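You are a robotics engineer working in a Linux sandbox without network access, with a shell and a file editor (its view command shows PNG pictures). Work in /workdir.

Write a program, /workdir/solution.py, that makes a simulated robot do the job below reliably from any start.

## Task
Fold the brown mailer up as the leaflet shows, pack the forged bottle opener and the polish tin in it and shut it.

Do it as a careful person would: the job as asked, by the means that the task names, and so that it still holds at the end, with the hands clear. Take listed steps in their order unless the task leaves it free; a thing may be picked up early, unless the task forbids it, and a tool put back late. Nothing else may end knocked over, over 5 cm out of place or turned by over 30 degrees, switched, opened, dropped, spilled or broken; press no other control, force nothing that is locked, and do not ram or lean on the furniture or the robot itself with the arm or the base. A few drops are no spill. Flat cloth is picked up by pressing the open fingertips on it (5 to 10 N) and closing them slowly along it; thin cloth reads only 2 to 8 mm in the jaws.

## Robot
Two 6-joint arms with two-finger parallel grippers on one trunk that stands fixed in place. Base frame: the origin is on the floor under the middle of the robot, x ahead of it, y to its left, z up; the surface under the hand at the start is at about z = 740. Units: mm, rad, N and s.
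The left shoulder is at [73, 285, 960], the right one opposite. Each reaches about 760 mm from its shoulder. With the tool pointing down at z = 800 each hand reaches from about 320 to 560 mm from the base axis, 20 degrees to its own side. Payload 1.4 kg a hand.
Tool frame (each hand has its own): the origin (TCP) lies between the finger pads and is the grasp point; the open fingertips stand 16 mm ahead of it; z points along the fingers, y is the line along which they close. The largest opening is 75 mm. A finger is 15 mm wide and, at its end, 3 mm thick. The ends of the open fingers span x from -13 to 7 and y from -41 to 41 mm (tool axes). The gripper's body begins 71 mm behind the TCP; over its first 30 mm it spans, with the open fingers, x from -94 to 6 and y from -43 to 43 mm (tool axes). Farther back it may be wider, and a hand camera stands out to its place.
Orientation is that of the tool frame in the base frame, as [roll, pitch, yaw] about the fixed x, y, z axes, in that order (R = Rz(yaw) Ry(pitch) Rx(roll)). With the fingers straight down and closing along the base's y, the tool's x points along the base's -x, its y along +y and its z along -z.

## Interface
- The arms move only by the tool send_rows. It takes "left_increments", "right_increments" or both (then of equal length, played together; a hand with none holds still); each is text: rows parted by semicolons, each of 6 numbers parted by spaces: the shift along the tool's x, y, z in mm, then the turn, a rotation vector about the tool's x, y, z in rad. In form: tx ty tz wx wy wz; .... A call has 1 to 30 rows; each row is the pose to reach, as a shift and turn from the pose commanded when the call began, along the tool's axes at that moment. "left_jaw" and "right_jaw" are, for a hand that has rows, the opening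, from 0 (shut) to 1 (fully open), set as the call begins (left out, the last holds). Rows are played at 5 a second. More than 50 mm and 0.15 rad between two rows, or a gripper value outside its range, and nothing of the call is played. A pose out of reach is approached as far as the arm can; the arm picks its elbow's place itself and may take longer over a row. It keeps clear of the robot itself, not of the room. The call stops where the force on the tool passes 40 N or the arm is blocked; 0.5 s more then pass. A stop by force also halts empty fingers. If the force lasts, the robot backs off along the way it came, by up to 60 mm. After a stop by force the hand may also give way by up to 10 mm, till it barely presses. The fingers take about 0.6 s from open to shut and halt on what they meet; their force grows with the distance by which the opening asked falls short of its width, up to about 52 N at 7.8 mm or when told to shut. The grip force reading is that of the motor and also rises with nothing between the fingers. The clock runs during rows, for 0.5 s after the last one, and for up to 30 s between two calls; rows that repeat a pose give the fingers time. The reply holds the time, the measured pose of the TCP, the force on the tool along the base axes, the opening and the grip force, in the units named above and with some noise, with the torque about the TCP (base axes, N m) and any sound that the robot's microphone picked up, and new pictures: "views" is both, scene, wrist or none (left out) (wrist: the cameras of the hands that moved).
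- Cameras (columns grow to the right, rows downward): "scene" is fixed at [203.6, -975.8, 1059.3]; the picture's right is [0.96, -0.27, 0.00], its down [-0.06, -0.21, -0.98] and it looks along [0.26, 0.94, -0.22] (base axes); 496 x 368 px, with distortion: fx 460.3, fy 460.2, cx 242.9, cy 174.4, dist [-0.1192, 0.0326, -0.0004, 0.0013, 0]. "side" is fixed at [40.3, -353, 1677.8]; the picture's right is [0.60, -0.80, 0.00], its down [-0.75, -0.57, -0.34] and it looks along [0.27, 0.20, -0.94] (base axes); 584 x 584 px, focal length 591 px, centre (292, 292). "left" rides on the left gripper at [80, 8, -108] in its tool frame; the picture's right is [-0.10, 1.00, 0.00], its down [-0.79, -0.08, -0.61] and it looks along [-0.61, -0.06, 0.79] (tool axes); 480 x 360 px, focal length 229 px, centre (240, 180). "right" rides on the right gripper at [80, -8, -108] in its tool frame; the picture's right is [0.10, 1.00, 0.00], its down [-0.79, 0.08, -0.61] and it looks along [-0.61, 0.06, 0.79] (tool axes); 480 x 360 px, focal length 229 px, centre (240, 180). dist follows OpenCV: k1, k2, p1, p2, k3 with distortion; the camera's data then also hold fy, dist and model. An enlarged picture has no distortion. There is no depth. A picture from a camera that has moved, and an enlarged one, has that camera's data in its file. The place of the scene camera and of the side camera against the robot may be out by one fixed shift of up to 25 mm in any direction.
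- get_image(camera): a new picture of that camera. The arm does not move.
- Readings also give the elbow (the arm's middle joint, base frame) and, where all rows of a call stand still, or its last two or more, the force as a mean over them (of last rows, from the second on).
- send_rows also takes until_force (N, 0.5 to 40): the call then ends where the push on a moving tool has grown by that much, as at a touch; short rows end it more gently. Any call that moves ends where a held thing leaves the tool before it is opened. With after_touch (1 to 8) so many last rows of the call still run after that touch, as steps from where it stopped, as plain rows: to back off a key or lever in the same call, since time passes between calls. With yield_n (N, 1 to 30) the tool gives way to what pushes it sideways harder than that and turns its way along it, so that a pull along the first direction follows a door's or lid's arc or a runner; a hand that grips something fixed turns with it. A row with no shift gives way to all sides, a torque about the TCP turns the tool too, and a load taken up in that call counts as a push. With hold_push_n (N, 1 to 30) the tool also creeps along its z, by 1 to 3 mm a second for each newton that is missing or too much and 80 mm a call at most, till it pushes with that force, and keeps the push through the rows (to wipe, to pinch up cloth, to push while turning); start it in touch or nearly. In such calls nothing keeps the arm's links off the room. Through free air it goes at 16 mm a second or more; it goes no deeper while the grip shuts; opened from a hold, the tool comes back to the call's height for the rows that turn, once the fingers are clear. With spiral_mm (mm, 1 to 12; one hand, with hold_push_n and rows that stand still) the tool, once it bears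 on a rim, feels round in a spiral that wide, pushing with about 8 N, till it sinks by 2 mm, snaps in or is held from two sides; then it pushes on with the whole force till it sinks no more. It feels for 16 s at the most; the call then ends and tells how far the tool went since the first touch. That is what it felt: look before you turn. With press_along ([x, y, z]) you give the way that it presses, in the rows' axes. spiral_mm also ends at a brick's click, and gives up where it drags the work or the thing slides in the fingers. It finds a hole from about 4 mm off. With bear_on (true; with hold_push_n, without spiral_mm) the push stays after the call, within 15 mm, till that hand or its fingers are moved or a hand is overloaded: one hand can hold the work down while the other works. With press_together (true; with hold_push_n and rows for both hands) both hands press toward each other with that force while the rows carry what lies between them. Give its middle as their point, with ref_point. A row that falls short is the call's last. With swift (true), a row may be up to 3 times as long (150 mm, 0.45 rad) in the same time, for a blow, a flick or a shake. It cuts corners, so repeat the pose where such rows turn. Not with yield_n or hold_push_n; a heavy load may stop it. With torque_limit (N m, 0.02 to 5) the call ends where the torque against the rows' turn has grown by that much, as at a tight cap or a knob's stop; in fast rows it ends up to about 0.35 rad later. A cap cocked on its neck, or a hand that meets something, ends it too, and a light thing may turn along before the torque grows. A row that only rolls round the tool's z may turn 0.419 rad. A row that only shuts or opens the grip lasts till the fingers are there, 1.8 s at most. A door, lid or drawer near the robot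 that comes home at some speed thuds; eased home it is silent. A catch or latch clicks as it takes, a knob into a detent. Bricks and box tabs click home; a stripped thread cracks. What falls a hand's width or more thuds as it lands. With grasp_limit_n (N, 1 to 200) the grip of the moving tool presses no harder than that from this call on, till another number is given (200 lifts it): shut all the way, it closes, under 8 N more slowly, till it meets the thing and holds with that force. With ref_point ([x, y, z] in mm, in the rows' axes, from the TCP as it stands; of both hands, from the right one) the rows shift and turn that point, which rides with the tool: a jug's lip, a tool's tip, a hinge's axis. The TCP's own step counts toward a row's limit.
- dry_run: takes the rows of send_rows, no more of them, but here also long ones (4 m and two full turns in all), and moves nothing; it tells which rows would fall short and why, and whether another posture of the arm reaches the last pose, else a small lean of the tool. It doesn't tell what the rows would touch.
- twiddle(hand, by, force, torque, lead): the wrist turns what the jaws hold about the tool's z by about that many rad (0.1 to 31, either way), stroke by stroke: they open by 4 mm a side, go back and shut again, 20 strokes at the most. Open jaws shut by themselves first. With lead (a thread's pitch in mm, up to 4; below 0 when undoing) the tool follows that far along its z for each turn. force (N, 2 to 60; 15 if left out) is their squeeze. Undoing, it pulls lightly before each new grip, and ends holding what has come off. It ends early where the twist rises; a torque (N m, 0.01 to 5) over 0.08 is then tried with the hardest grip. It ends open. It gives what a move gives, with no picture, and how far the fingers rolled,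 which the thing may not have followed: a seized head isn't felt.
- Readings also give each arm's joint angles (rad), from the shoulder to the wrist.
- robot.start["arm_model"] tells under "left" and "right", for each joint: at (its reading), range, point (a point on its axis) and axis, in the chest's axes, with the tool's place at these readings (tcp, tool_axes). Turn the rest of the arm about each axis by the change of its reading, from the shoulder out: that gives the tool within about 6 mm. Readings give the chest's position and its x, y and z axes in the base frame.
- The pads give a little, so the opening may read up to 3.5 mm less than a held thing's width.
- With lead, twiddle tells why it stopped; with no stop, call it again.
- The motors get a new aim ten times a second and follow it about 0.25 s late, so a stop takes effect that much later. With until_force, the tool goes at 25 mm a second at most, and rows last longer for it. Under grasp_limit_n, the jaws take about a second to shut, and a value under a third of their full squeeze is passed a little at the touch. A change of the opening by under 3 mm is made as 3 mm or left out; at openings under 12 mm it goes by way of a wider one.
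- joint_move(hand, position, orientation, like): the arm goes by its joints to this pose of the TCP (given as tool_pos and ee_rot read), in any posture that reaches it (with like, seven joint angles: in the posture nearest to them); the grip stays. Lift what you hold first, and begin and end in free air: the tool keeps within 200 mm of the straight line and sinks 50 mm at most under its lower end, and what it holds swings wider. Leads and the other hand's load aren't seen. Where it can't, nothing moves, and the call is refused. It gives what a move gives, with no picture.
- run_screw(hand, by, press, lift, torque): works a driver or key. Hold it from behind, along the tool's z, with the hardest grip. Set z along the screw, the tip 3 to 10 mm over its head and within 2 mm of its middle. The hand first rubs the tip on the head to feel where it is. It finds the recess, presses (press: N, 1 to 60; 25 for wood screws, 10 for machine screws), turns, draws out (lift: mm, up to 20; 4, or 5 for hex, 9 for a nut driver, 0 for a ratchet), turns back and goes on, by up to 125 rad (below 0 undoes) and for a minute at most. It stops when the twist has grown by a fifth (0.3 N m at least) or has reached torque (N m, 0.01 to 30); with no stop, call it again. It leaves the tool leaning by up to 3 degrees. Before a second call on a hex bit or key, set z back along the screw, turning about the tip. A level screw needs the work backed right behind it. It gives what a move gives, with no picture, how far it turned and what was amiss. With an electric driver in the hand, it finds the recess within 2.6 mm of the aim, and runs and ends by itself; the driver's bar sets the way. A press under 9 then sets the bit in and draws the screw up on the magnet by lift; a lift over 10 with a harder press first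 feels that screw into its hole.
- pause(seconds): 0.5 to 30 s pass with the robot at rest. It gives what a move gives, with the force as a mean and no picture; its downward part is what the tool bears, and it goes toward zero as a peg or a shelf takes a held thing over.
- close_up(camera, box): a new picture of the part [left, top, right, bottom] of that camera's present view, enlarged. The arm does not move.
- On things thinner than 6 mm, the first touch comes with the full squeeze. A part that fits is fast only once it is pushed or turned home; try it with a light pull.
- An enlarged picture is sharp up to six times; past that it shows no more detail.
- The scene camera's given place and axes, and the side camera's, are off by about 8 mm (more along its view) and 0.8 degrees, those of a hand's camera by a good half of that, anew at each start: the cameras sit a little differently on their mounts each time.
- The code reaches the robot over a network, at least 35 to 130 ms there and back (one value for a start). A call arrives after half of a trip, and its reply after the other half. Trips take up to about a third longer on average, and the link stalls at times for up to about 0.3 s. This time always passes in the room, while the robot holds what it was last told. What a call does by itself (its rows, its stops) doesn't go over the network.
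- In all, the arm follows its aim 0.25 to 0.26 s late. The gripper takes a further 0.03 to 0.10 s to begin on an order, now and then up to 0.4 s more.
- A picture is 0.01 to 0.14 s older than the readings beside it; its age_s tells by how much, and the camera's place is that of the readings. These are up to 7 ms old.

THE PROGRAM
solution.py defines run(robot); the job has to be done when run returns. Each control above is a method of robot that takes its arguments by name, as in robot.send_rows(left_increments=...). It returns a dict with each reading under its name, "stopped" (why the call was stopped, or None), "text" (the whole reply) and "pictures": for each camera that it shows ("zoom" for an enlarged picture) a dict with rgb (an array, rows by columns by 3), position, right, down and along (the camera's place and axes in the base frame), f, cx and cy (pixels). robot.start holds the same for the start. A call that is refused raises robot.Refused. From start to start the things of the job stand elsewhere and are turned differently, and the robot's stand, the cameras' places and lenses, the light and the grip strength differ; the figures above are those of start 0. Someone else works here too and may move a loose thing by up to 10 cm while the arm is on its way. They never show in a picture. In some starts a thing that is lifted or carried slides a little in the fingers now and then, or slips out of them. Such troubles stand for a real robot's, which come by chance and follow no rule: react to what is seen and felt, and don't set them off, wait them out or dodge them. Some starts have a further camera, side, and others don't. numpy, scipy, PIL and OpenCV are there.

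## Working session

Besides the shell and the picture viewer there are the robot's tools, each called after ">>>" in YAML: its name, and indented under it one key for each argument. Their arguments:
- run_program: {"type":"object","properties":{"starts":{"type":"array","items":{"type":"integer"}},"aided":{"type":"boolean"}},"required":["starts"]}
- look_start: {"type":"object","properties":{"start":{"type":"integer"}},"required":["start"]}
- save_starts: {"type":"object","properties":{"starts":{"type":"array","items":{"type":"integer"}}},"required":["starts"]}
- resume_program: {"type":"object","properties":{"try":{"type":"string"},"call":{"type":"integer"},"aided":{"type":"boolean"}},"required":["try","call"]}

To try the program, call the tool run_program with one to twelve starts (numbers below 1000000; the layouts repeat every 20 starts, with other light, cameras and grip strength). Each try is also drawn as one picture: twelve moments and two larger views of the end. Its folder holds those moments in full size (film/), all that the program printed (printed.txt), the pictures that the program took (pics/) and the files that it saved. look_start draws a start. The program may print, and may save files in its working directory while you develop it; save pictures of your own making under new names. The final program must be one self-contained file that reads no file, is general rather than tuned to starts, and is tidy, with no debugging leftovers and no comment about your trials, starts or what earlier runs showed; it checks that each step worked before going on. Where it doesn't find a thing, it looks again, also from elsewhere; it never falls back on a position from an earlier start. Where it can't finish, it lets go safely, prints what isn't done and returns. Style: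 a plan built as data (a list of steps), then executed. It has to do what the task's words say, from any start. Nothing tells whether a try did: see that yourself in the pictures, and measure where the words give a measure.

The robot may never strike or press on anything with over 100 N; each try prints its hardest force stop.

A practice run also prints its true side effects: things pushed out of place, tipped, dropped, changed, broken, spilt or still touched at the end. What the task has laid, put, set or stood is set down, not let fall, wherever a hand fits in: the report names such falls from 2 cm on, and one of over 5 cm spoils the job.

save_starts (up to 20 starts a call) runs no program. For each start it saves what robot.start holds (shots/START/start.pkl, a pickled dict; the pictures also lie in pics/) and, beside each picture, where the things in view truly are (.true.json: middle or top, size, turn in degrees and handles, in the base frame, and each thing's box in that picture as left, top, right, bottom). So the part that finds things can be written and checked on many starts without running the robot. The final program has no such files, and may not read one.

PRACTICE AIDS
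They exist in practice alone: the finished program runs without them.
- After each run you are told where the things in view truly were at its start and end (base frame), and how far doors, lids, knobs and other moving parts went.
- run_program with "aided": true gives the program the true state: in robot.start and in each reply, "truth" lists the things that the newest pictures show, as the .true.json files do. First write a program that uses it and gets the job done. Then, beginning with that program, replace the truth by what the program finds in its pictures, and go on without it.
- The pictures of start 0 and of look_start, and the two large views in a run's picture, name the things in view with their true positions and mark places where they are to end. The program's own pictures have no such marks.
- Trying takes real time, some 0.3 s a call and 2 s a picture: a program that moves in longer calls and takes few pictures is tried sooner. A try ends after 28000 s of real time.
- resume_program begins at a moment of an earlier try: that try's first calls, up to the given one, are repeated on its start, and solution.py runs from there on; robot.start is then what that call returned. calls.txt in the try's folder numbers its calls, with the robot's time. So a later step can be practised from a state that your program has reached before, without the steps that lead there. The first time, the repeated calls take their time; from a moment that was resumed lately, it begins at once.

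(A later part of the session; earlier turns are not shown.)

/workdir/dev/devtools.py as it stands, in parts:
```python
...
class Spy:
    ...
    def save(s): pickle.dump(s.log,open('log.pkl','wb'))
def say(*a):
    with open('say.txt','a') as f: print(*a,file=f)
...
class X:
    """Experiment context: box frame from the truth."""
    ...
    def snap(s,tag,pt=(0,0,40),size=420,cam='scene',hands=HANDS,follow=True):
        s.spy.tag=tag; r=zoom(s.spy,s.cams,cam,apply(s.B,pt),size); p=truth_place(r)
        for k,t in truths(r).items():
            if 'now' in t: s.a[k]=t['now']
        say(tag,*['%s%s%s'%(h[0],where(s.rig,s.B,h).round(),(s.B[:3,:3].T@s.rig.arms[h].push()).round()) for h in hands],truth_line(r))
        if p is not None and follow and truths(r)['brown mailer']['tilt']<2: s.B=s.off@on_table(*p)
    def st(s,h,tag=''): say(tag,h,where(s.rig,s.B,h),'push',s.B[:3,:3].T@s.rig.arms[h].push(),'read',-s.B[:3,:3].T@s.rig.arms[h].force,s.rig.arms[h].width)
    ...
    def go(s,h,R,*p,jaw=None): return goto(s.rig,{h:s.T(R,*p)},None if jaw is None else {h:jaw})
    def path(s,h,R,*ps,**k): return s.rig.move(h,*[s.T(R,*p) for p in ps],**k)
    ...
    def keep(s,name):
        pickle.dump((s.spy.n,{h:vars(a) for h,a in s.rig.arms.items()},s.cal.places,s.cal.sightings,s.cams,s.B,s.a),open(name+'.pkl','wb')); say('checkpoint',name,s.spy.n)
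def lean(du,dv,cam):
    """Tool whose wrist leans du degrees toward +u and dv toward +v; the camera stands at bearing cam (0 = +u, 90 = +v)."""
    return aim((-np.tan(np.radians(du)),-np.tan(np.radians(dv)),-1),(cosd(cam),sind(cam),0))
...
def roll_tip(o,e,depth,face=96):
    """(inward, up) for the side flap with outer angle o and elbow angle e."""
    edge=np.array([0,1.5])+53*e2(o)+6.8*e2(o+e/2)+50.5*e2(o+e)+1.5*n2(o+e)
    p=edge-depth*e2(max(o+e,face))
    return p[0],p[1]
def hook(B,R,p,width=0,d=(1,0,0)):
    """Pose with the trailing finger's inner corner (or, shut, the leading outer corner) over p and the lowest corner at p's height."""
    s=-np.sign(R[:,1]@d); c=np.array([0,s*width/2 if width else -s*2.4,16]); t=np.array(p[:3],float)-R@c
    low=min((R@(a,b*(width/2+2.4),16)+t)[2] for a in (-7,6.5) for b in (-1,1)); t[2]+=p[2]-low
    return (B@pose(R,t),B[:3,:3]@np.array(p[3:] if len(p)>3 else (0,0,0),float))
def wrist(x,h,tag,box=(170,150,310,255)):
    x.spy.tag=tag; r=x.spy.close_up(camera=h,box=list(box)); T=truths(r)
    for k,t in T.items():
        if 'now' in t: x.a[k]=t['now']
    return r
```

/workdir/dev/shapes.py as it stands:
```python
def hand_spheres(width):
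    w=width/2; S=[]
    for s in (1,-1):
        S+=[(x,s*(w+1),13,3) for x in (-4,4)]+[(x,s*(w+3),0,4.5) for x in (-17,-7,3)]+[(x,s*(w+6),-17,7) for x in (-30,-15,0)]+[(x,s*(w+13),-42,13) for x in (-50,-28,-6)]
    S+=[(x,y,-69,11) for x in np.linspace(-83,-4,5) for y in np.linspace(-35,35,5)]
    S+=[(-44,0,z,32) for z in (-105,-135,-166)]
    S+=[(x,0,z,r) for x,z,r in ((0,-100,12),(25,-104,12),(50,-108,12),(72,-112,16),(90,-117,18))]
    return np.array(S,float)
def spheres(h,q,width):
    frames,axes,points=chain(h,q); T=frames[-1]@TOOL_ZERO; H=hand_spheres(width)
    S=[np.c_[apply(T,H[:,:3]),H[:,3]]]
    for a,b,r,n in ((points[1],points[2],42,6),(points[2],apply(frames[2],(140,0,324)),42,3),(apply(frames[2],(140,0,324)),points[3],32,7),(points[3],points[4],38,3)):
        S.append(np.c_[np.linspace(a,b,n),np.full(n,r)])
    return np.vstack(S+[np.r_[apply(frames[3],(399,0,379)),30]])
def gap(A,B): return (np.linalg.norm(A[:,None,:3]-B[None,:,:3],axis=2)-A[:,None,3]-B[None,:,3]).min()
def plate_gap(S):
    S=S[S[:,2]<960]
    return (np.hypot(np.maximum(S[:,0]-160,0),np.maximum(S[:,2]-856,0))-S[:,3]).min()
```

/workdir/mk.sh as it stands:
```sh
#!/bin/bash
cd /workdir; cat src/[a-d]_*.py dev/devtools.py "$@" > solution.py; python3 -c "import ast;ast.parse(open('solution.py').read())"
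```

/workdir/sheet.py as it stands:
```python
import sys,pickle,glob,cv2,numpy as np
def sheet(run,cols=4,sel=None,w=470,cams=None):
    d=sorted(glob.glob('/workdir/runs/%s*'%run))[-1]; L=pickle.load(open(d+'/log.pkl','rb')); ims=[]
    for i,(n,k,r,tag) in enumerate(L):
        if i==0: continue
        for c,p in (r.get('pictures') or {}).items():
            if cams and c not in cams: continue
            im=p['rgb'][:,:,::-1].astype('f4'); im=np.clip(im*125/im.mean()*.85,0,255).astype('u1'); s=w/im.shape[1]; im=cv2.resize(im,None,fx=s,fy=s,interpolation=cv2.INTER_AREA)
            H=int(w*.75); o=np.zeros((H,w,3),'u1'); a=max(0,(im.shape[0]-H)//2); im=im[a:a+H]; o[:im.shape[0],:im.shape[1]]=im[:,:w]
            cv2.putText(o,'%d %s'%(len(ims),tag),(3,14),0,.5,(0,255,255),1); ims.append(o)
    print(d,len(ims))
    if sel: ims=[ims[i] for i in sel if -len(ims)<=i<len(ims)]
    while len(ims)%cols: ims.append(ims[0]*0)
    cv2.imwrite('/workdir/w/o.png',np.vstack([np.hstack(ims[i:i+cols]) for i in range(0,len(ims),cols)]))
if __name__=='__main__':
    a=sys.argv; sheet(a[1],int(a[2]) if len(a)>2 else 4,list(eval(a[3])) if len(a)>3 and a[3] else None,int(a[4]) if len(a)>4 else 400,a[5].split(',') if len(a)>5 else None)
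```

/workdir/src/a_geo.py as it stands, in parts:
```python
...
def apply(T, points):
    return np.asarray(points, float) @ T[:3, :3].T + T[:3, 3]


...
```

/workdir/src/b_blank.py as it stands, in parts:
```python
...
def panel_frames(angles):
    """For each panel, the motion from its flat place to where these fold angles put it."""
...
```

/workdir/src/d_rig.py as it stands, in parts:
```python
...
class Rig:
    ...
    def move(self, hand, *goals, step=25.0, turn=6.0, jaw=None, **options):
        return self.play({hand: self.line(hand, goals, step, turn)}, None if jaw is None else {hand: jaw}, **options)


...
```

>>> resume_program:
  try: "026_start4"
  call: 88
  aided: true

```text
start 4: the program ran to its end; ended at 232 s after 73 calls; force stops 0; side effects: wares box is still touched; picture: runs/027_start4/film.png
truly, at the start (base frame, mm): brown mailer middle [350.0, -43.0, 741.0], turned -95.0 degrees; forged bottle opener middle [582.0, -356.0, 750.0], turned -98.0 degrees; brown mailer inside top [354.0, -43.0, 743.0], turned -95.0 degrees; polish tin middle [524.0, 154.0, 750.0], turned -44.0 degrees; brown mailer left inner wall middle [365.0, 141.0, 741.0], turned to 0.0 degrees (shut 90.0, open 0.0); brown mailer right inner wall middle [335.0, -227.0, 741.0], turned to 0.0 degrees (shut 90.0, open 0.0); brown mailer left wall top middle [362.0, 111.0, 741.0], turned to 0.0 degrees (shut 90.0, open 0.0); brown mailer right wall top middle [337.0, -197.0, 741.0], turned to 0.0 degrees (shut 90.0, open 0.0); brown mailer left front ear middle [278.0, 83.0, 741.0], turned to -0.0 degrees (shut 90.0, open 0.0); brown mailer left outer wall middle [360.0, 82.0, 741.0], turned to -0.0 degrees (shut 90.0, open 0.0); brown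 mailer right front ear middle [259.0, -156.0, 741.0], turned to -0.0 degrees (shut 90.0, open 0.0); brown mailer right outer wall middle [340.0, -168.0, 741.0], turned to -0.0 degrees (shut 90.0, open 0.0); brown mailer left back ear middle [441.0, 70.0, 741.0], turned to 0.0 degrees (shut 90.0, open 0.0)
truly, at the end (base frame, mm): brown mailer middle [346.0, -42.0, 741.0], turned -96.0 degrees; forged bottle opener middle [582.0, -356.0, 750.0], turned -98.0 degrees; brown mailer inside top [350.0, -43.0, 743.0], turned -96.0 degrees; polish tin middle [524.0, 154.0, 750.0], turned -44.0 degrees; brown mailer left inner wall middle [364.0, 141.0, 743.0], turned to 0.9 degrees (shut 90.0, open 0.0); brown mailer left wall top middle [361.0, 112.0, 742.0], turned to 0.8 degrees (shut 90.0, open 0.0); brown mailer back wall middle [429.0, -50.0, 742.0], turned to 0.0 degrees (shut 90.0, open 0.0); brown mailer left outer wall middle [358.0, 82.0, 742.0], turned to 0.2 degrees (shut 90.0, open 0.0); brown mailer front wall middle [286.0, -37.0, 768.0], turned to 82.6 degrees (shut 90.0, open 0.0); brown mailer left front ear middle [298.0, 82.0, 766.0], turned to -0.0 degrees (shut 90.0, open 0.0); brown mailer right outer wall middle [334.0, -167.0, 742.0], turned to 0.6 degrees (shut 90.0, open 0.0); brown mailer right back ear middle [416.0, -169.0, 742.0], turned to 0.6 degrees (shut 90.0, open 0.0); brown mailer left back ear middle [439.0, 69.0, 742.0], turned to 0.0 degrees (shut 90.0, open 0.0); brown mailer right front ear middle [275.0, -156.0, 766.0], turned to -0.7 degrees (shut 90.0, open 0.0); brown mailer right wall top middle [331.0, -197.0, 742.0], turned to -0.0 degrees (shut 90.0, open 0.0); brown mailer lid middle [510.0, -58.0, 742.0], turned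 to -0.0 degrees (shut 90.0, open 0.0)
truly, parts that move: brown mailer left inner wall turns from 90 (shut) to 0 (open) degrees: 0 at the start, 0 to 7 on the way, 0.9 at the end; brown mailer right inner wall turns from 90 (shut) to 0 (open) degrees: 0 at the start, 0 to 0 on the way, -0 at the end; brown mailer left wall top turns from 90 (shut) to 0 (open) degrees: 0 at the start, 0 to 7.7 on the way, 0.8 at the end; brown mailer right wall top turns from 90 (shut) to 0 (open) degrees: 0 at the start, 0 to 0 on the way, -0 at the end; brown mailer left front ear turns from 90 (shut) to 0 (open) degrees: -0 at the start, -9.6 to 12.9 on the way, -0 at the end; brown mailer left outer wall turns from 90 (shut) to 0 (open) degrees: -0 at the start, -1.2 to 2.4 on the way, 0.2 at the end; brown mailer right front ear turns from 90 (shut) to 0 (open) degrees: -0 at the start, -9.6 to -0 on the way, -0.7 at the end; brown mailer right outer wall turns from 90 (shut) to 0 (open) degrees: -0 at the start, -0 to 0.9 on the way, 0.6 at the end
```

```bash
cd /workdir; cat runs/027_start4/say.txt | sed 's/741.0//'; python3 sheet.py 027 6 '[i for i in range(27) if i%3<2]' 270
```

```text
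 left [-218.8   -4.5    2.4] push [ 1.1  1.9 -6.5] read [ 0.2  1.6 -7.7] 0.0
 left [-210.    -7.3    0.7] push [ 7.9  1.2 -2. ] read [  7.4   1.2 -11.3] 0.0
(-8, -25, 0, 8) l[-208.   -8.   16.][ 7.  2. -2.] [348.0, -42.0, ] yaw -95 tilt 0 | front 83, Linner 6, Louter 2, Lwall top 6
 left [-218.    -2.9   -0.9] push [-0.3  0.  -1.1] read [ 0.6  1.4 -2.5] 0.0
 left [-210.1   -3.8   -1.2] push [7.3 0.5 0.5] read [ 7.3 -1.9 -1.8] 0.0
(-8, 0, 0, 8) l[-208.   -4.   14.][6. 1. 2.] [348.0, -42.0, ] yaw -95 tilt 0 | front 83, Linner 6, Louter 2, Lwall top 7
 left [-218.9    0.    -0.1] push [ 0.2 -0.4 -2.2] read [-0.1 -0.7 -3.4] 0.0
 left [-209.2   -3.9   -0.9] push [6.5 0.4 1.1] read [ 8.7 -1.  -2. ] 0.0
(-20, 0, 0, 8) l[-209.   -4.   13.][5. 1. 5.] [347.0, -42.0, ] yaw -95 tilt 0 | front 83, Linner 6, Louter 2, Lwall top 6
 left [-199.2   -2.4    2. ] push [-0.8  0.3 -0.9] read [-0.4 -1.7 -3.5] 30.0
 left [-192.4   -4.1    2. ] push [ 7.4  0.9 -0.2] read [6.8 1.4 0. ] 30.7
(-10, 0, 30, 8) l[-191.   -4.   19.][ 6.  1. -0.] [347.0, -42.0, ] yaw -95 tilt 0 | front 83, Linner 7, Louter 2, Lwall top 8
 left [-201.9   -0.5    4.9] push [-0.2 -0.3 -1.7] read [ 0.5  1.3 -5.8] 30.0
 left [-192.9   -3.4    4.6] push [6.7 0.2 0.5] read [ 7.8 -3.7  0.2] 30.7
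(-20, 0, 30, 8) l[-192.   -4.   19.][5. 1. 3.] [347.0, -42.0, ] yaw -95 tilt 0 | front 83, Linner 6, Louter 2, Lwall top 6
 left [-201.8   -0.9    5.2] push [ 0.  -0.2 -2.1] read [ 0.5 -0.6 -4.7] 30.0
 left [-192.3   -2.3    5.1] push [2.6 0.1 0.1] read [ 3.6  1.9 -0.9] 30.2
(-20, 0, 30, 4) l[-192.   -2.   20.][2. 0. 2.] [347.0, -42.0, ] yaw -95 tilt 0 | front 83, Linner 6, Louter 2, Lwall top 6
 left [-201.4   -5.1    7.7] push [ 1.9  2.1 -6.8] read [ 0.7  2.2 -6.1] 30.0
 left [-193.5   -7.6    6.7] push [ 9.   1.9 -4.1] read [ 8.8  4.6 -9.4] 30.5
(-20, -25, 30, 8) l[-193.   -9.   19.][6. 1. 3.] [346.0, -42.0, ] yaw -95 tilt 0 | front 83, Linner 5, Louter 2, Lwall top 5
 left [-202.6   -2.7    9.1] push [-0.9  0.2 -1.6] read [ 0.5 -0.5 -7. ] 29.8
 left [-195.    -2.7    8.8] push [6.3 0.3 0.1] read [ 6.8 -0.1 -2.8] 30.2
(-35, 0, 30, 8) l[-194.   -3.   24.][5. 1. 3.] [346.0, -42.0, ] yaw -95 tilt 0 | front 83, Linner 6, Louter 2, Lwall top 7
 left [-203.2   -4.     9.4] push [-0.3  0.3 -2.4] read [-0.3  1.8 -6.5] 29.8
 left [-195.2   -5.1    9.4] push [ 2.9  0.9 -0.8] read [ 3.   1.2 -2. ] 30.0
(-35, 0, 30, 4) l[-188.   -2.   28.][-0.  0.  1.] [346.0, -42.0, ] yaw -96 tilt 0 | front 83, Linner 1
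/workdir/runs/027_start4 27
```

View /workdir/w/o.png

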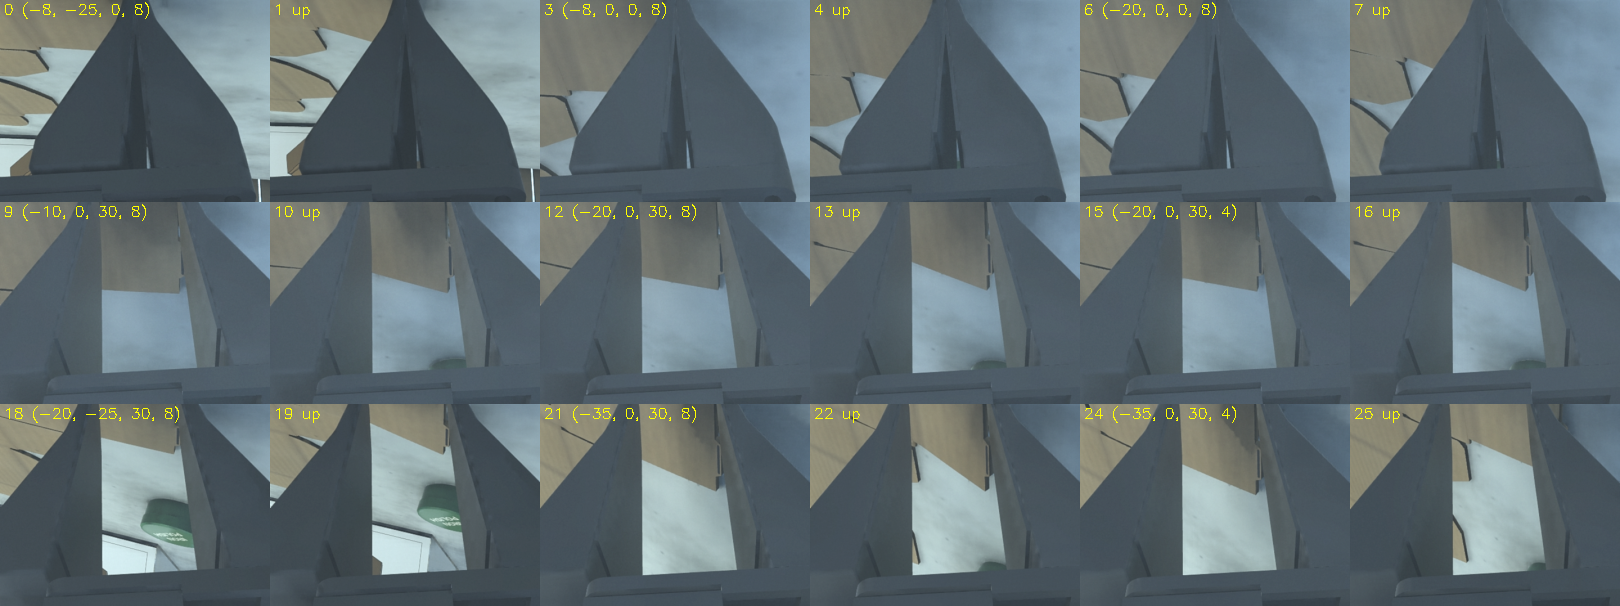

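```bash
cd /workdir; cat > dev/x11.py <<'E'
def run(robot):
    x=X(robot,'/workdir/runs/026_start4/ear.pkl'); rig=x.rig
    try:
        S=lambda t,h=['left']:x.snap(t,(-80,-10,40),320,hands=h)
        RE=lean(-45,0,270); a=83
        def E(f,off=7,r=44):
            F=panel_frames({'front':a,'left front ear':f})['left front ear']; return tuple(apply(F,(-94.8-r,-56.4-14,1.5-off)))
        p=E(-25,14)
        x.go('left',RE,*p[:2],70); x.path('left',RE,p,step=20)
        x.path('left',RE,*[E(f) for f in np.linspace(-10,70,6)],step=15,rest=1); S('ear 70')
        x.path('left',RE,*[E(f) for f in np.linspace(85,155,6)],step=15,rest=2); S('ear 155')
        x.path('left',RE,*[E(f) for f in np.linspace(140,50,6)],step=20,rest=1); S('ear back')
        x.path('left',RE,(-140,-25,70),step=20)
        x.keep('ear')
        RS=lean(-12,-25,270)
        def M(*ps,**k): rig.move('left',*[hook(x.B,RS,p,W) for p in ps],**k)
        W=30
        M((-215,0,40),jaw=W); M((-215,0,5),(-215,0,0,0,0,-3),step=12,rest=2)
        M((-208,0,0,2,0,-3),(-208,0,0,6,0,-2),step=3,rest=2); x.st('left')
        def Q(o,e,f,fw=0,depth=3,dy=0,face=90):
            i,w=roll_tip(o,e,depth,face); return (-98.2+i-dy,0,max(w,0),f,0,fw)
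        M((-208,0,2,6,0,0),(-207.5,0,7,6,0,1),Q(2,13,5,1),Q(8,22,5,1),Q(18,30,4),Q(30,38,3),Q(42,45,2),step=15,rest=1); S('lifted')
        M((-185,0,75),(-215,0,60),step=20,rest=1); S('let go')
        x.keep('flap')
        RS=lean(0,-25,270)
        x.path('left',RS,(-200,0,90),(-260,0,90),step=25,jaw=75); x.path('left',RS,(-255,0,28),step=20)
        x.path('left',RS,*[Q(o,e,f,fw,18,40,102) for o,e,f,fw in ((20,15,0,0),(30,30,1,0),(42,42,2,0),(55,55,2,0),(66,66,2,0),(76,78,2,-1))],step=15,rest=1); S('76/78')
        x.path('left',RS,*[Q(o,e,f,fw,18,38,102) for o,e,f,fw in ((84,92,2,-2),(89,108,1,-3),(92,125,0,-5))],step=15,rest=1); S('92/125')
        x.keep('over')
        x.path('left',RS,(-99,0,28),(-96,0,24),(-95,0,22),step=15,jaw=0,rest=10,grasp_limit_n=30); x.st('left'); S('pinched')
        x.path('left',RS,(-95,0,22),jaw=30,rest=3); S('opened')
        x.path('left',RS,(-95,0,90),step=20); S('up')
    finally: x.spy.save()
E
./mk.sh dev/x11.py; python3 dev/mock.py 026 15
```

```text
call 2 {'plate left': 5} {'left': array([264., 103., 773.])}
ok 18 calls 38 s
```

>>> resume_program:
  try: "026_start4"
  call: 88
  aided: true

```text
start 4: the program ran to its end; ended at 186 s after 28 calls; force stops 0; side effects: wares box is still touched; picture: runs/028_start4/film.png
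truly, at the start (base frame, mm): brown mailer middle [350.0, -43.0, 741.0], turned -95.0 degrees; forged bottle opener middle [582.0, -356.0, 750.0], turned -98.0 degrees; brown mailer inside top [354.0, -43.0, 743.0], turned -95.0 degrees; polish tin middle [524.0, 154.0, 750.0], turned -44.0 degrees; brown mailer left inner wall middle [365.0, 141.0, 741.0], turned to 0.0 degrees (shut 90.0, open 0.0); brown mailer right inner wall middle [335.0, -227.0, 741.0], turned to 0.0 degrees (shut 90.0, open 0.0); brown mailer left wall top middle [362.0, 111.0, 741.0], turned to 0.0 degrees (shut 90.0, open 0.0); brown mailer right wall top middle [337.0, -197.0, 741.0], turned to 0.0 degrees (shut 90.0, open 0.0); brown mailer left front ear middle [278.0, 83.0, 741.0], turned to -0.0 degrees (shut 90.0, open 0.0); brown mailer left outer wall middle [360.0, 82.0, 741.0], turned to -0.0 degrees (shut 90.0, open 0.0); brown mailer right front ear middle [259.0, -156.0, 741.0], turned to -0.0 degrees (shut 90.0, open 0.0); brown mailer right outer wall middle [340.0, -168.0, 741.0], turned to -0.0 degrees (shut 90.0, open 0.0); brown mailer left back ear middle [441.0, 70.0, 741.0], turned to 0.0 degrees (shut 90.0, open 0.0)
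truly, at the end (base frame, mm): brown mailer middle [347.0, -42.0, 741.0], turned -95.0 degrees; forged bottle opener middle [582.0, -356.0, 750.0], turned -98.0 degrees; brown mailer inside top [351.0, -42.0, 743.0], turned -95.0 degrees; polish tin middle [524.0, 154.0, 750.0], turned -44.0 degrees; brown mailer back wall middle [430.0, -50.0, 742.0], turned to 0.0 degrees (shut 90.0, open 0.0); brown mailer left front ear middle [319.0, 61.0, 771.0], turned to 79.3 degrees (shut 90.0, open 0.0); brown mailer front wall middle [286.0, -36.0, 767.0], turned to 78.3 degrees (shut 90.0, open 0.0); brown mailer right outer wall middle [335.0, -166.0, 742.0], turned to 1.0 degrees (shut 90.0, open 0.0); brown mailer left outer wall middle [359.0, 83.0, 742.0], turned to 1.0 degrees (shut 90.0, open 0.0); brown mailer right back ear middle [417.0, -169.0, 742.0], turned to 0.7 degrees (shut 90.0, open 0.0); brown mailer left wall top middle [362.0, 112.0, 742.0], turned to -0.9 degrees (shut 90.0, open 0.0); brown mailer right front ear middle [274.0, -155.0, 766.0], turned to -0.7 degrees (shut 90.0, open 0.0); brown mailer right wall top middle [332.0, -196.0, 742.0], turned to -0.0 degrees (shut 90.0, open 0.0); brown mailer left inner wall middle [365.0, 141.0, 742.0], turned to -0.9 degrees (shut 90.0, open 0.0); brown mailer left back ear middle [440.0, 69.0, 742.0], turned to 0.0 degrees (shut 90.0, open 0.0); brown mailer lid middle [511.0, -57.0, 742.0], turned to -0.0 degrees (shut 90.0, open 0.0)
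truly, parts that move: brown mailer left inner wall turns from 90 (shut) to 0 (open) degrees: 0 at the start, -0.9 to 0 on the way, -0.9 at the end; brown mailer right inner wall turns from 90 (shut) to 0 (open) degrees: 0 at the start, 0 to 0 on the way, 0 at the end; brown mailer left wall top turns from 90 (shut) to 0 (open) degrees: 0 at the start, -0.9 to 1.3 on the way, -0.9 at the end; brown mailer right wall top turns from 90 (shut) to 0 (open) degrees: 0 at the start, 0 to 0 on the way, -0 at the end; brown mailer left front ear turns from 90 (shut) to 0 (open) degrees: -0 at the start, -0 to 153.5 on the way, 79.3 at the end; brown mailer left outer wall turns from 90 (shut) to 0 (open) degrees: -0 at the start, -0 to 1 on the way, 1 at the end; brown mailer right front ear turns from 90 (shut) to 0 (open) degrees: -0 at the start, -0.8 to -0 on the way, -0.7 at the end; brown mailer right outer wall turns from 90 (shut) to 0 (open) degrees: -0 at the start, -0 to 1 on the way, 1 at the end
```

```bash
cd /workdir; cat runs/028_start4/say.txt | sed 's/741.0//'; python3 sheet.py 028 5 '' 320
```

```text
ear 70 l[-114.  -24.   20.][-6.  1.  5.] [348.0, -42.0, ] yaw -95 tilt 0 | front 83, Lfront ear 66, Lwall top 1
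ear 155 l[-58. -32.  17.][-4. -1.  3.] [348.0, -42.0, ] yaw -95 tilt 0 | front 78, Lfront ear 154, Lwall top 1
ear back l[-128.  -31.   17.][-5.  0.  5.] [348.0, -42.0, ] yaw -95 tilt 0 | front 78, Lfront ear 79, Lwall top 1
checkpoint ear 97
 left [-192.5   -7.2    4.5] push [ 6.1  1.5 -3.2] read [ 6.4  2.7 -8.1] 30.5
lifted l[-121.   -2.   98.][-1. -0.  1.] [348.0, -42.0, ] yaw -95 tilt 0 | front 78, Lfront ear 79, Louter 1, Router 1
let go l[-201.   -3.   65.][-0. -0.  1.] [348.0, -42.0, ] yaw -95 tilt 0 | front 78, Lfront ear 79, Louter 1, Router 1
checkpoint flap 104
76/78 l[-113.   -1.   78.][ 0.  0. -1.] [347.0, -42.0, ] yaw -95 tilt 0 | front 78, Lfront ear 79, Louter 1, Router 1
92/125 l[-105.   -8.   36.][-0.  0.  1.] [347.0, -42.0, ] yaw -95 tilt 0 | front 78, Lfront ear 79, Louter 1, Router 1
checkpoint over 110
 left [-93.8  -0.7  23.9] push [-0.2  0.1  1.4] read [0.5 0.1 0.1] 1.9
pinched l[-94.  -1.  24.][-0.  0.  1.] [347.0, -42.0, ] yaw -95 tilt 0 | front 78, Lfront ear 90, Louter 1, Router 1
opened l[-94.  -1.  24.][-0.  0.  2.] [347.0, -42.0, ] yaw -95 tilt 0 | front 78, Lfront ear 79, Louter 1, Router 1
up l[-93.  -2.  92.][-0.  1.  0.] [347.0, -42.0, ] yaw -95 tilt 0 | front 78, Lfront ear 79, Louter 1, Router 1
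/workdir/runs/028_start4 10
```

View /workdir/w/o.png

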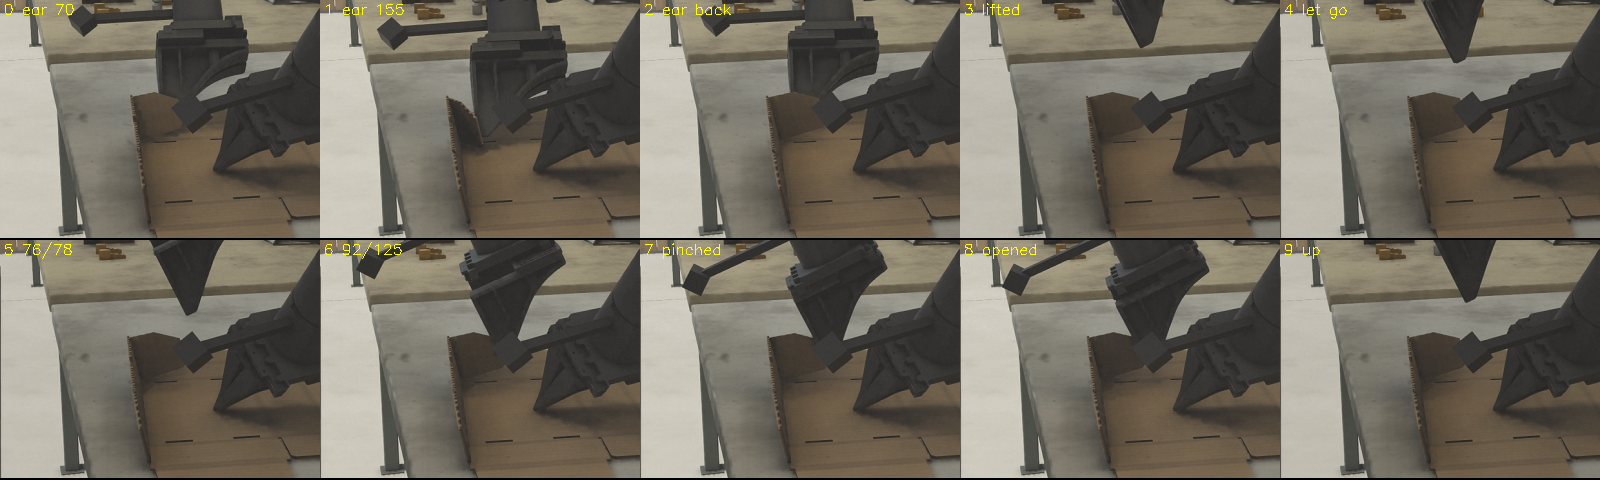

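```bash
cd /workdir; cat > dev/x12.py <<'E'
def run(robot):
    x=X(robot,'/workdir/runs/028_start4/ear.pkl'); rig=x.rig
    try:
        W=30; box=(228,135,308,195)
        def M(*ps,**k): rig.move('left',*[hook(x.B,R,p,W) for p in ps],**k)
        def A(): return ' '.join('%.1f'%x.a.get('left '+k,0) for k in ('outer wall','wall top','inner wall'))
        for n,(lu,lv,P,D,mode) in enumerate([(-12,-25,6,3,'steps'),(-12,0,6,3,'steps')]+[(lu,lv,P,D,m) for lu,lv in ((-12,-25),(-12,0),(-22,0)) for P,D in ((6,3),(10,3),(10,6)) for m in ('fast',)]):
            R=lean(lu,lv,270)
            M((-215,0,40),jaw=W); M((-215,0,5),(-215,0,0,0,0,-D),step=12,rest=2)
            if mode=='steps': wrist(x,'left','down',box)
            M((-208,0,0,2,0,-D),(-208,0,0,P,0,1-D),step=3,rest=2); x.st('left')
            if mode=='steps':
                wrist(x,'left','in',box)
                for w,f in ((0,0),(2,0),(5,1),(15,1)): M((-208,0,w,P,0,f)); wrist(x,'left','w %d'%w,box); x.st('left',A())
            else:
                M((-208,0,2,P,0,0),(-207.5,0,7,P,0,1),(-206.5,0,16,P*.8,0,1)); x.snap('',hands=[]); say('   ==>',lu,lv,P,D,A())
            M((-218,0,15),(-218,0,30),(-195,0,30),(-195,0,3,0,0,-3),(-195,0,20),rest=0)
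    finally: x.spy.save()
E
./mk.sh dev/x12.py; python3 dev/mock.py 028 9
```

```text
ok 61 calls 99 s
```

>>> resume_program:
  try: "028_start4"
  call: 97
  aided: true

```text
start 4: the program ran to its end; ended at 259 s after 82 calls; force stops 0; side effects: wares box is still touched; picture: runs/029_start4/film.png
truly, at the start (base frame, mm): brown mailer middle [350.0, -43.0, 741.0], turned -95.0 degrees; forged bottle opener middle [582.0, -356.0, 750.0], turned -98.0 degrees; brown mailer inside top [354.0, -43.0, 743.0], turned -95.0 degrees; polish tin middle [524.0, 154.0, 750.0], turned -44.0 degrees; brown mailer left inner wall middle [365.0, 141.0, 741.0], turned to 0.0 degrees (shut 90.0, open 0.0); brown mailer right inner wall middle [335.0, -227.0, 741.0], turned to 0.0 degrees (shut 90.0, open 0.0); brown mailer left wall top middle [362.0, 111.0, 741.0], turned to 0.0 degrees (shut 90.0, open 0.0); brown mailer right wall top middle [337.0, -197.0, 741.0], turned to 0.0 degrees (shut 90.0, open 0.0); brown mailer left front ear middle [278.0, 83.0, 741.0], turned to -0.0 degrees (shut 90.0, open 0.0); brown mailer left outer wall middle [360.0, 82.0, 741.0], turned to -0.0 degrees (shut 90.0, open 0.0); brown mailer right front ear middle [259.0, -156.0, 741.0], turned to -0.0 degrees (shut 90.0, open 0.0); brown mailer right outer wall middle [340.0, -168.0, 741.0], turned to -0.0 degrees (shut 90.0, open 0.0); brown mailer left back ear middle [441.0, 70.0, 741.0], turned to 0.0 degrees (shut 90.0, open 0.0)
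truly, at the end (base frame, mm): brown mailer middle [345.0, -44.0, 741.0], turned -95.0 degrees; forged bottle opener middle [582.0, -356.0, 750.0], turned -98.0 degrees; brown mailer inside top [349.0, -44.0, 743.0], turned -95.0 degrees; polish tin middle [524.0, 154.0, 750.0], turned -44.0 degrees; brown mailer left inner wall middle [362.0, 140.0, 742.0], turned to 0.6 degrees (shut 90.0, open 0.0); brown mailer left wall top middle [360.0, 111.0, 742.0], turned to 0.5 degrees (shut 90.0, open 0.0); brown mailer back wall middle [428.0, -52.0, 741.0], turned to 0.0 degrees (shut 90.0, open 0.0); brown mailer left outer wall middle [357.0, 81.0, 742.0], turned to 0.1 degrees (shut 90.0, open 0.0); brown mailer front wall middle [283.0, -38.0, 767.0], turned to 78.2 degrees (shut 90.0, open 0.0); brown mailer left front ear middle [317.0, 59.0, 771.0], turned to 79.2 degrees (shut 90.0, open 0.0); brown mailer right outer wall middle [333.0, -168.0, 742.0], turned to 0.8 degrees (shut 90.0, open 0.0); brown mailer left back ear middle [438.0, 68.0, 742.0], turned to 0.0 degrees (shut 90.0, open 0.0); brown mailer right back ear middle [415.0, -171.0, 742.0], turned to 0.6 degrees (shut 90.0, open 0.0); brown mailer right front ear middle [272.0, -157.0, 766.0], turned to -0.7 degrees (shut 90.0, open 0.0); brown mailer right wall top middle [330.0, -198.0, 742.0], turned to -0.0 degrees (shut 90.0, open 0.0); brown mailer lid middle [508.0, -59.0, 742.0], turned to -0.0 degrees (shut 90.0, open 0.0)
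truly, parts that move: brown mailer left inner wall turns from 90 (shut) to 0 (open) degrees: 0 at the start, 0 to 5.1 on the way, 0.6 at the end; brown mailer right inner wall turns from 90 (shut) to 0 (open) degrees: 0 at the start, 0 to 0 on the way, 0 at the end; brown mailer left wall top turns from 90 (shut) to 0 (open) degrees: 0 at the start, 0 to 5.5 on the way, 0.5 at the end; brown mailer right wall top turns from 90 (shut) to 0 (open) degrees: 0 at the start, 0 to 0 on the way, -0 at the end; brown mailer left front ear turns from 90 (shut) to 0 (open) degrees: -0 at the start, -0 to 153.5 on the way, 79.2 at the end; brown mailer left outer wall turns from 90 (shut) to 0 (open) degrees: -0 at the start, -0 to 5.5 on the way, 0.1 at the end; brown mailer right front ear turns from 90 (shut) to 0 (open) degrees: -0 at the start, -0.8 to -0 on the way, -0.7 at the end; brown mailer right outer wall turns from 90 (shut) to 0 (open) degrees: -0 at the start, -0 to 0.9 on the way, 0.8 at the end
```

```bash
cd /workdir; cat runs/029_start4/say.txt | grep -v yaw; python3 sheet.py 029 6 'range(12)' 270
```

```text
 left [-192.6   -7.5    4.9] push [ 6.8  2.1 -5.1] read [ 6.4  0.7 -5.5] 30.5
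0.0 0.6 -0.0 left [-193.1   -8.8    3.9] push [ 6.5  2.1 -1.9] read [ 5.9  2.9 -4.4] 30.5
0.2 0.6 -0.0 left [-193.2   -8.2    5. ] push [5.4 0.7 1.7] read [ 2.8 -1.1  4. ] 30.5
1.6 0.6 -0.0 left [-192.9   -9.3    6.9] push [4.6 0.2 5.3] read [ 4.4 -0.3  1.9] 30.5
4.7 3.5 3.1 left [-192.3   -9.3   18.7] push [ 6.   2.  -0.3] read [4.  0.5 1.6] 30.5
 left [-192.3   -2.3    3.1] push [ 5.4  0.4 -0.8] read [ 4.9 -0.3 -0.5] 30.5
0.2 0.7 0.7 left [-191.9   -2.6    3. ] push [5.3 0.5 1.3] read [6.5 1.  0.2] 30.5
0.8 0.7 0.7 left [-192.1   -3.     3.7] push [4.8 0.5 3.1] read [ 5.3 -2.2  0.9] 30.5
2.8 1.1 0.7 left [-192.3   -3.1    8. ] push [5.3 0.3 2.1] read [ 5.4 -1.1  1.6] 30.5
5.2 3.9 3.4 left [-191.4   -3.2   17.8] push [4.9 0.6 2.6] read [ 4.5 -0.2  1.2] 30.2
 left [-192.4   -7.     5.4] push [ 6.9  2.3 -5.9] read [ 4.9  1.4 -2.7] 30.5
   ==> -12 -25 6 3 5.0 3.5 3.0
 left [-193.    -8.9    4.8] push [11.5  3.4 -6.8] read [ 8.7  2.7 -0.4] 30.7
   ==> -12 -25 10 3 4.0 5.0 4.6
 left [-201.   -11.5    3.1] push [ 14.4   3.9 -12.6] read [ 11.3   3.1 -19.5] 30.7
   ==> -12 -25 10 6 4.1 4.5 4.1
 left [-192.2   -1.9    2.8] push [ 5.3  0.2 -0.4] read [ 6.5 -2.2 -1.3] 30.5
   ==> -12 0 6 3 5.3 3.9 3.3
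 left [-191.8   -2.2    2.8] push [ 9.1  0.1 -0.2] read [ 9.5  0.9 -0. ] 30.7
   ==> -12 0 10 3 5.0 4.7 4.2
 left [-191.7   -2.7    2.7] push [ 9.   0.4 -2.7] read [ 8.5  1.5 -3.1] 30.7
   ==> -12 0 10 6 4.1 5.4 4.9
 left [-192.8   -2.2    6. ] push [ 4.9  0.1 -0.5] read [ 5.  -2.   0.2] 30.5
   ==> -22 0 6 3 5.5 4.3 3.7
 left [-192.4   -2.8    6. ] push [ 8.8  0.2 -0.3] read [ 9.8 -1.8  0.7] 30.7
   ==> -22 0 10 3 3.4 5.5 5.1
 left [-192.2   -2.9    5.5] push [ 8.2  0.3 -2.1] read [ 9.6 -2.1 -5.8] 30.5
   ==> -22 0 10 6 3.6 5.3 4.9
/workdir/runs/029_start4 21
```

View /workdir/w/o.png

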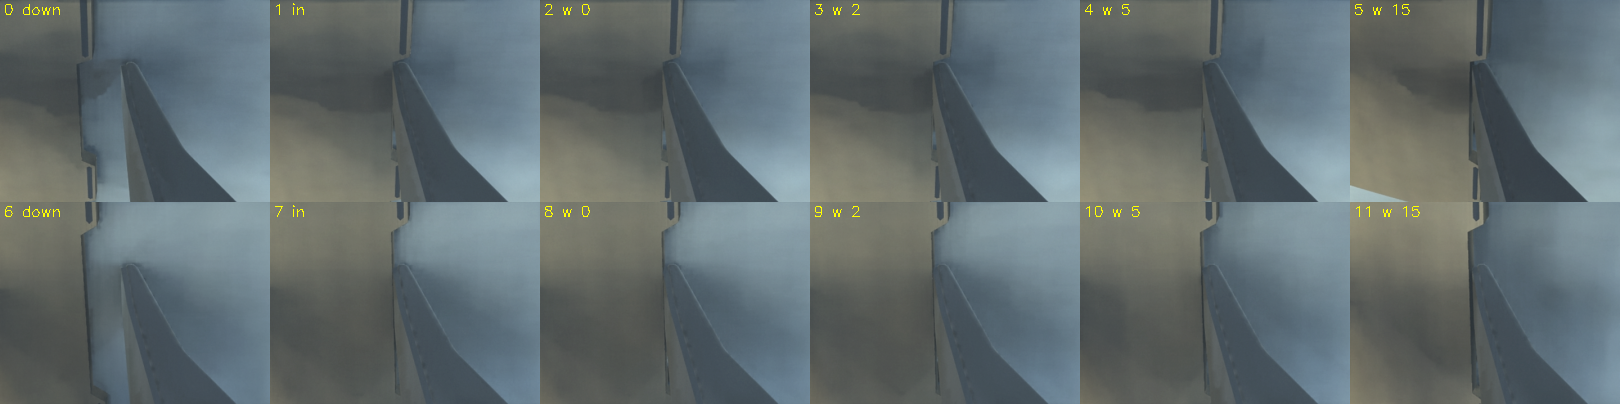

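```bash
cd /workdir; cat > dev/x13.py <<'E'
def run(robot):
    x=X(robot,'/workdir/runs/028_start4/ear.pkl'); rig=x.rig
    try:
        W=30; box=(208,120,328,210)
        def M(*ps,**k): rig.move('left',*[hook(x.B,R,p,W) for p in ps],**k)
        def A(): return ' '.join('%.1f'%x.a.get('left '+k,0) for k in ('outer wall','wall top','inner wall'))
        def Q(o,e,f,fw=0,depth=3,dy=0,face=90):
            i,w=roll_tip(o,e,depth,face); return (-98.2+i-dy,0,max(w,0),f,0,fw)
        R=lean(-12,-25,270); P=6; D=3
        M((-215,0,40),jaw=W); M((-215,0,5),(-215,0,0,0,0,-D),step=12,rest=2)
        M((-208,0,0,2,0,-D),(-208,0,0,P,0,1-D),step=3,rest=2)
        M((-208,0,2,P,0,0),(-207.5,0,7,P,0,1),Q(2,13,5,1))
        for q in (Q(8,22,5,1),Q(18,30,4),Q(30,38,3),Q(42,45,2)):
            wrist(x,'left','',box); x.snap('',(-150,0,50),250,hands=[]); x.st('left',A()); say(np.round(q,1)); M(q,step=15)
        wrist(x,'left','',box); x.snap('',(-150,0,50),250,hands=[]); x.st('left',A())
    finally: x.spy.save()
E
./mk.sh dev/x13.py; python3 dev/mock.py 028 9
```

```text
ok 8 calls 12 s
```

>>> resume_program:
  try: "028_start4"
  call: 97
  aided: true

```text
start 4: the program ran to its end; ended at 173 s after 18 calls; force stops 0; side effects: wares box is still touched; wares box left inner is still touched; picture: runs/030_start4/film.png
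truly, at the start (base frame, mm): brown mailer middle [350.0, -43.0, 741.0], turned -95.0 degrees; forged bottle opener middle [582.0, -356.0, 750.0], turned -98.0 degrees; brown mailer inside top [354.0, -43.0, 743.0], turned -95.0 degrees; polish tin middle [524.0, 154.0, 750.0], turned -44.0 degrees; brown mailer left inner wall middle [365.0, 141.0, 741.0], turned to 0.0 degrees (shut 90.0, open 0.0); brown mailer right inner wall middle [335.0, -227.0, 741.0], turned to 0.0 degrees (shut 90.0, open 0.0); brown mailer left wall top middle [362.0, 111.0, 741.0], turned to 0.0 degrees (shut 90.0, open 0.0); brown mailer right wall top middle [337.0, -197.0, 741.0], turned to 0.0 degrees (shut 90.0, open 0.0); brown mailer left front ear middle [278.0, 83.0, 741.0], turned to -0.0 degrees (shut 90.0, open 0.0); brown mailer left outer wall middle [360.0, 82.0, 741.0], turned to -0.0 degrees (shut 90.0, open 0.0); brown mailer right front ear middle [259.0, -156.0, 741.0], turned to -0.0 degrees (shut 90.0, open 0.0); brown mailer right outer wall middle [340.0, -168.0, 741.0], turned to -0.0 degrees (shut 90.0, open 0.0); brown mailer left back ear middle [441.0, 70.0, 741.0], turned to 0.0 degrees (shut 90.0, open 0.0)
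truly, at the end (base frame, mm): brown mailer middle [348.0, -42.0, 741.0], turned -95.0 degrees; forged bottle opener middle [582.0, -356.0, 750.0], turned -98.0 degrees; brown mailer inside top [352.0, -42.0, 743.0], turned -95.0 degrees; polish tin middle [524.0, 154.0, 750.0], turned -44.0 degrees; brown mailer left inner wall middle [361.0, 95.0, 816.0], turned to 8.8 degrees (shut 90.0, open 0.0); brown mailer left wall top middle [360.0, 88.0, 788.0], turned to 14.7 degrees (shut 90.0, open 0.0); brown mailer back wall middle [430.0, -50.0, 741.0], turned to 0.0 degrees (shut 90.0, open 0.0); brown mailer front wall middle [286.0, -36.0, 767.0], turned to 78.3 degrees (shut 90.0, open 0.0); brown mailer left outer wall middle [358.0, 72.0, 763.0], turned to 54.3 degrees (shut 90.0, open 0.0); brown mailer left front ear middle [319.0, 61.0, 771.0], turned to 79.3 degrees (shut 90.0, open 0.0); brown mailer right outer wall middle [336.0, -166.0, 742.0], turned to 0.9 degrees (shut 90.0, open 0.0); brown mailer right back ear middle [417.0, -169.0, 742.0], turned to 0.7 degrees (shut 90.0, open 0.0); brown mailer right front ear middle [274.0, -155.0, 766.0], turned to -0.8 degrees (shut 90.0, open 0.0); brown mailer right wall top middle [333.0, -196.0, 742.0], turned to -0.0 degrees (shut 90.0, open 0.0); brown mailer left back ear middle [440.0, 70.0, 742.0], turned to 0.0 degrees (shut 90.0, open 0.0); brown mailer lid middle [511.0, -57.0, 742.0], turned to -0.0 degrees (shut 90.0, open 0.0)
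truly, parts that move: brown mailer left inner wall turns from 90 (shut) to 0 (open) degrees: 0 at the start, 0 to 13.6 on the way, 8.8 at the end; brown mailer right inner wall turns from 90 (shut) to 0 (open) degrees: 0 at the start, 0 to 0 on the way, 0 at the end; brown mailer left wall top turns from 90 (shut) to 0 (open) degrees: 0 at the start, 0 to 18.2 on the way, 14.7 at the end; brown mailer right wall top turns from 90 (shut) to 0 (open) degrees: 0 at the start, 0 to 0 on the way, -0 at the end; brown mailer left front ear turns from 90 (shut) to 0 (open) degrees: -0 at the start, -0 to 79.3 on the way, 79.3 at the end; brown mailer left outer wall turns from 90 (shut) to 0 (open) degrees: -0 at the start, -0 to 54.3 on the way, 54.3 at the end; brown mailer right front ear turns from 90 (shut) to 0 (open) degrees: -0 at the start, -0.8 to -0 on the way, -0.8 at the end; brown mailer right outer wall turns from 90 (shut) to 0 (open) degrees: -0 at the start, -0 to 0.9 on the way, 0.9 at the end
```

```bash
cd /workdir; cat runs/030_start4/say.txt | grep -v yaw; python3 sheet.py 030 5 '[0,2,4,6,8,1,3,5,7,9]' 300
```

```text
3.7 2.2 1.8 left [-193.2   -9.2   14.2] push [ 3.5 -0.4  6.6] read [4.2 1.  1.8] 30.5
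[-201.6    0.    32.     5.     0.     1. ]
7.9 8.5 7.8 left [-188.9   -9.4   33.3] push [4.4 0.4 4.3] read [5.5 1.1 1. ] 30.5
[-189.2    0.    55.1    4.     0.     0. ]
16.1 14.8 13.6 left [-176.4   -8.3   55.9] push [ 2.9 -0.1  4.9] read [4.8 0.3 0.2] 30.2
[-168.9    0.    76.4    3.     0.     0. ]
34.2 18.2 12.1 left [-153.5   -3.6   81.1] push [2.5 0.6 0.7] read [ 2.1 -0.7  1.3] 30.0
[-144.7    0.    90.5    2.     0.     0. ]
54.3 14.7 8.8 left [-126.7   -2.4   97.7] push [ 1.5  1.  -1.7] read [2.5 0.9 0.9] 30.0
/workdir/runs/030_start4 10
```

View /workdir/w/o.png

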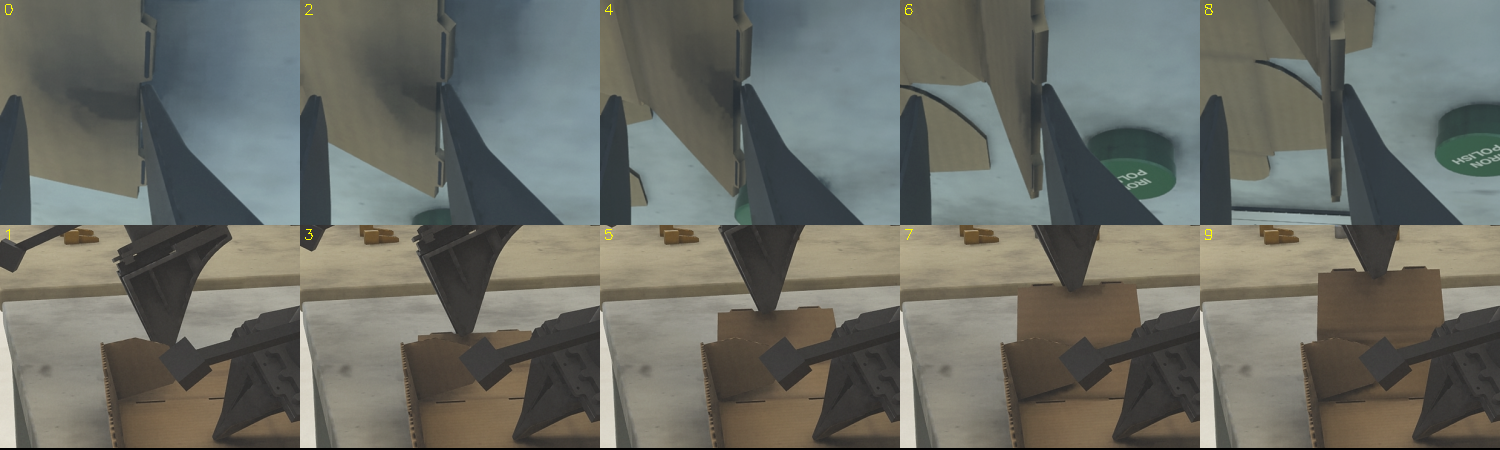

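```bash
cd /workdir; cat > dev/x14.py <<'E'
def run(robot):
    x=X(robot,'/workdir/runs/028_start4/ear.pkl'); rig=x.rig
    try:
        W=30
        def M(*ps,**k): rig.move('left',*[hook(x.B,R,p,W) for p in ps],**k)
        def S(t): x.snap(t,(-110,0,50),250,hands=['left']); wrist(x,'left',t,(120,60,360,240))
        def Q(o,e,f,fw=0,depth=3,dy=0,face=90):
            i,w=roll_tip(o,e,depth,face); return (-98.2+i-dy,0,max(w,0),f,0,fw)
        R=lean(-12,-25,270); P=6; D=3
        M((-215,0,40),jaw=W); M((-215,0,5),(-215,0,0,0,0,-D),step=12,rest=2)
        M((-208,0,0,2,0,-D),(-208,0,0,P,0,1-D),step=3,rest=2)
        M((-208,0,2,P,0,0),(-207.5,0,7,P,0,1),Q(2,13,5,1),Q(8,22,5,1),Q(18,30,4),Q(30,38,3),Q(42,45,2),step=6); S('lifted')
        M((-185,0,75),(-215,0,60),step=12,rest=1); S('let go')
        x.keep('flap')
        RS=lean(0,-25,270)
        x.path('left',RS,(-200,0,90),(-260,0,90),step=25,jaw=75); x.path('left',RS,(-255,0,28),step=20)
        x.path('left',RS,*[Q(o,e,f,fw,18,40,102) for o,e,f,fw in ((20,15,0,0),(30,30,1,0),(42,42,2,0),(55,55,2,0),(66,66,2,0),(76,78,2,-1))],step=10,rest=1); S('76/78')
        x.path('left',RS,*[Q(o,e,f,fw,18,38,102) for o,e,f,fw in ((84,92,2,-2),(89,108,1,-3),(92,125,0,-5))],step=10,rest=1); S('92/125')
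        x.keep('over')
        x.path('left',RS,(-99,0,28),(-96,0,24),(-95,0,22),step=15,jaw=0,rest=10,grasp_limit_n=30); x.st('left'); S('pinched')
        x.path('left',RS,(-95,0,22),jaw=30,rest=3); S('opened')
        x.path('left',RS,(-95,0,90),step=20); S('up')
    finally: x.keep('end'); x.spy.save()
E
./mk.sh dev/x14.py; python3 dev/mock.py 028 9
```

```text
ok 12 calls 29 s
```

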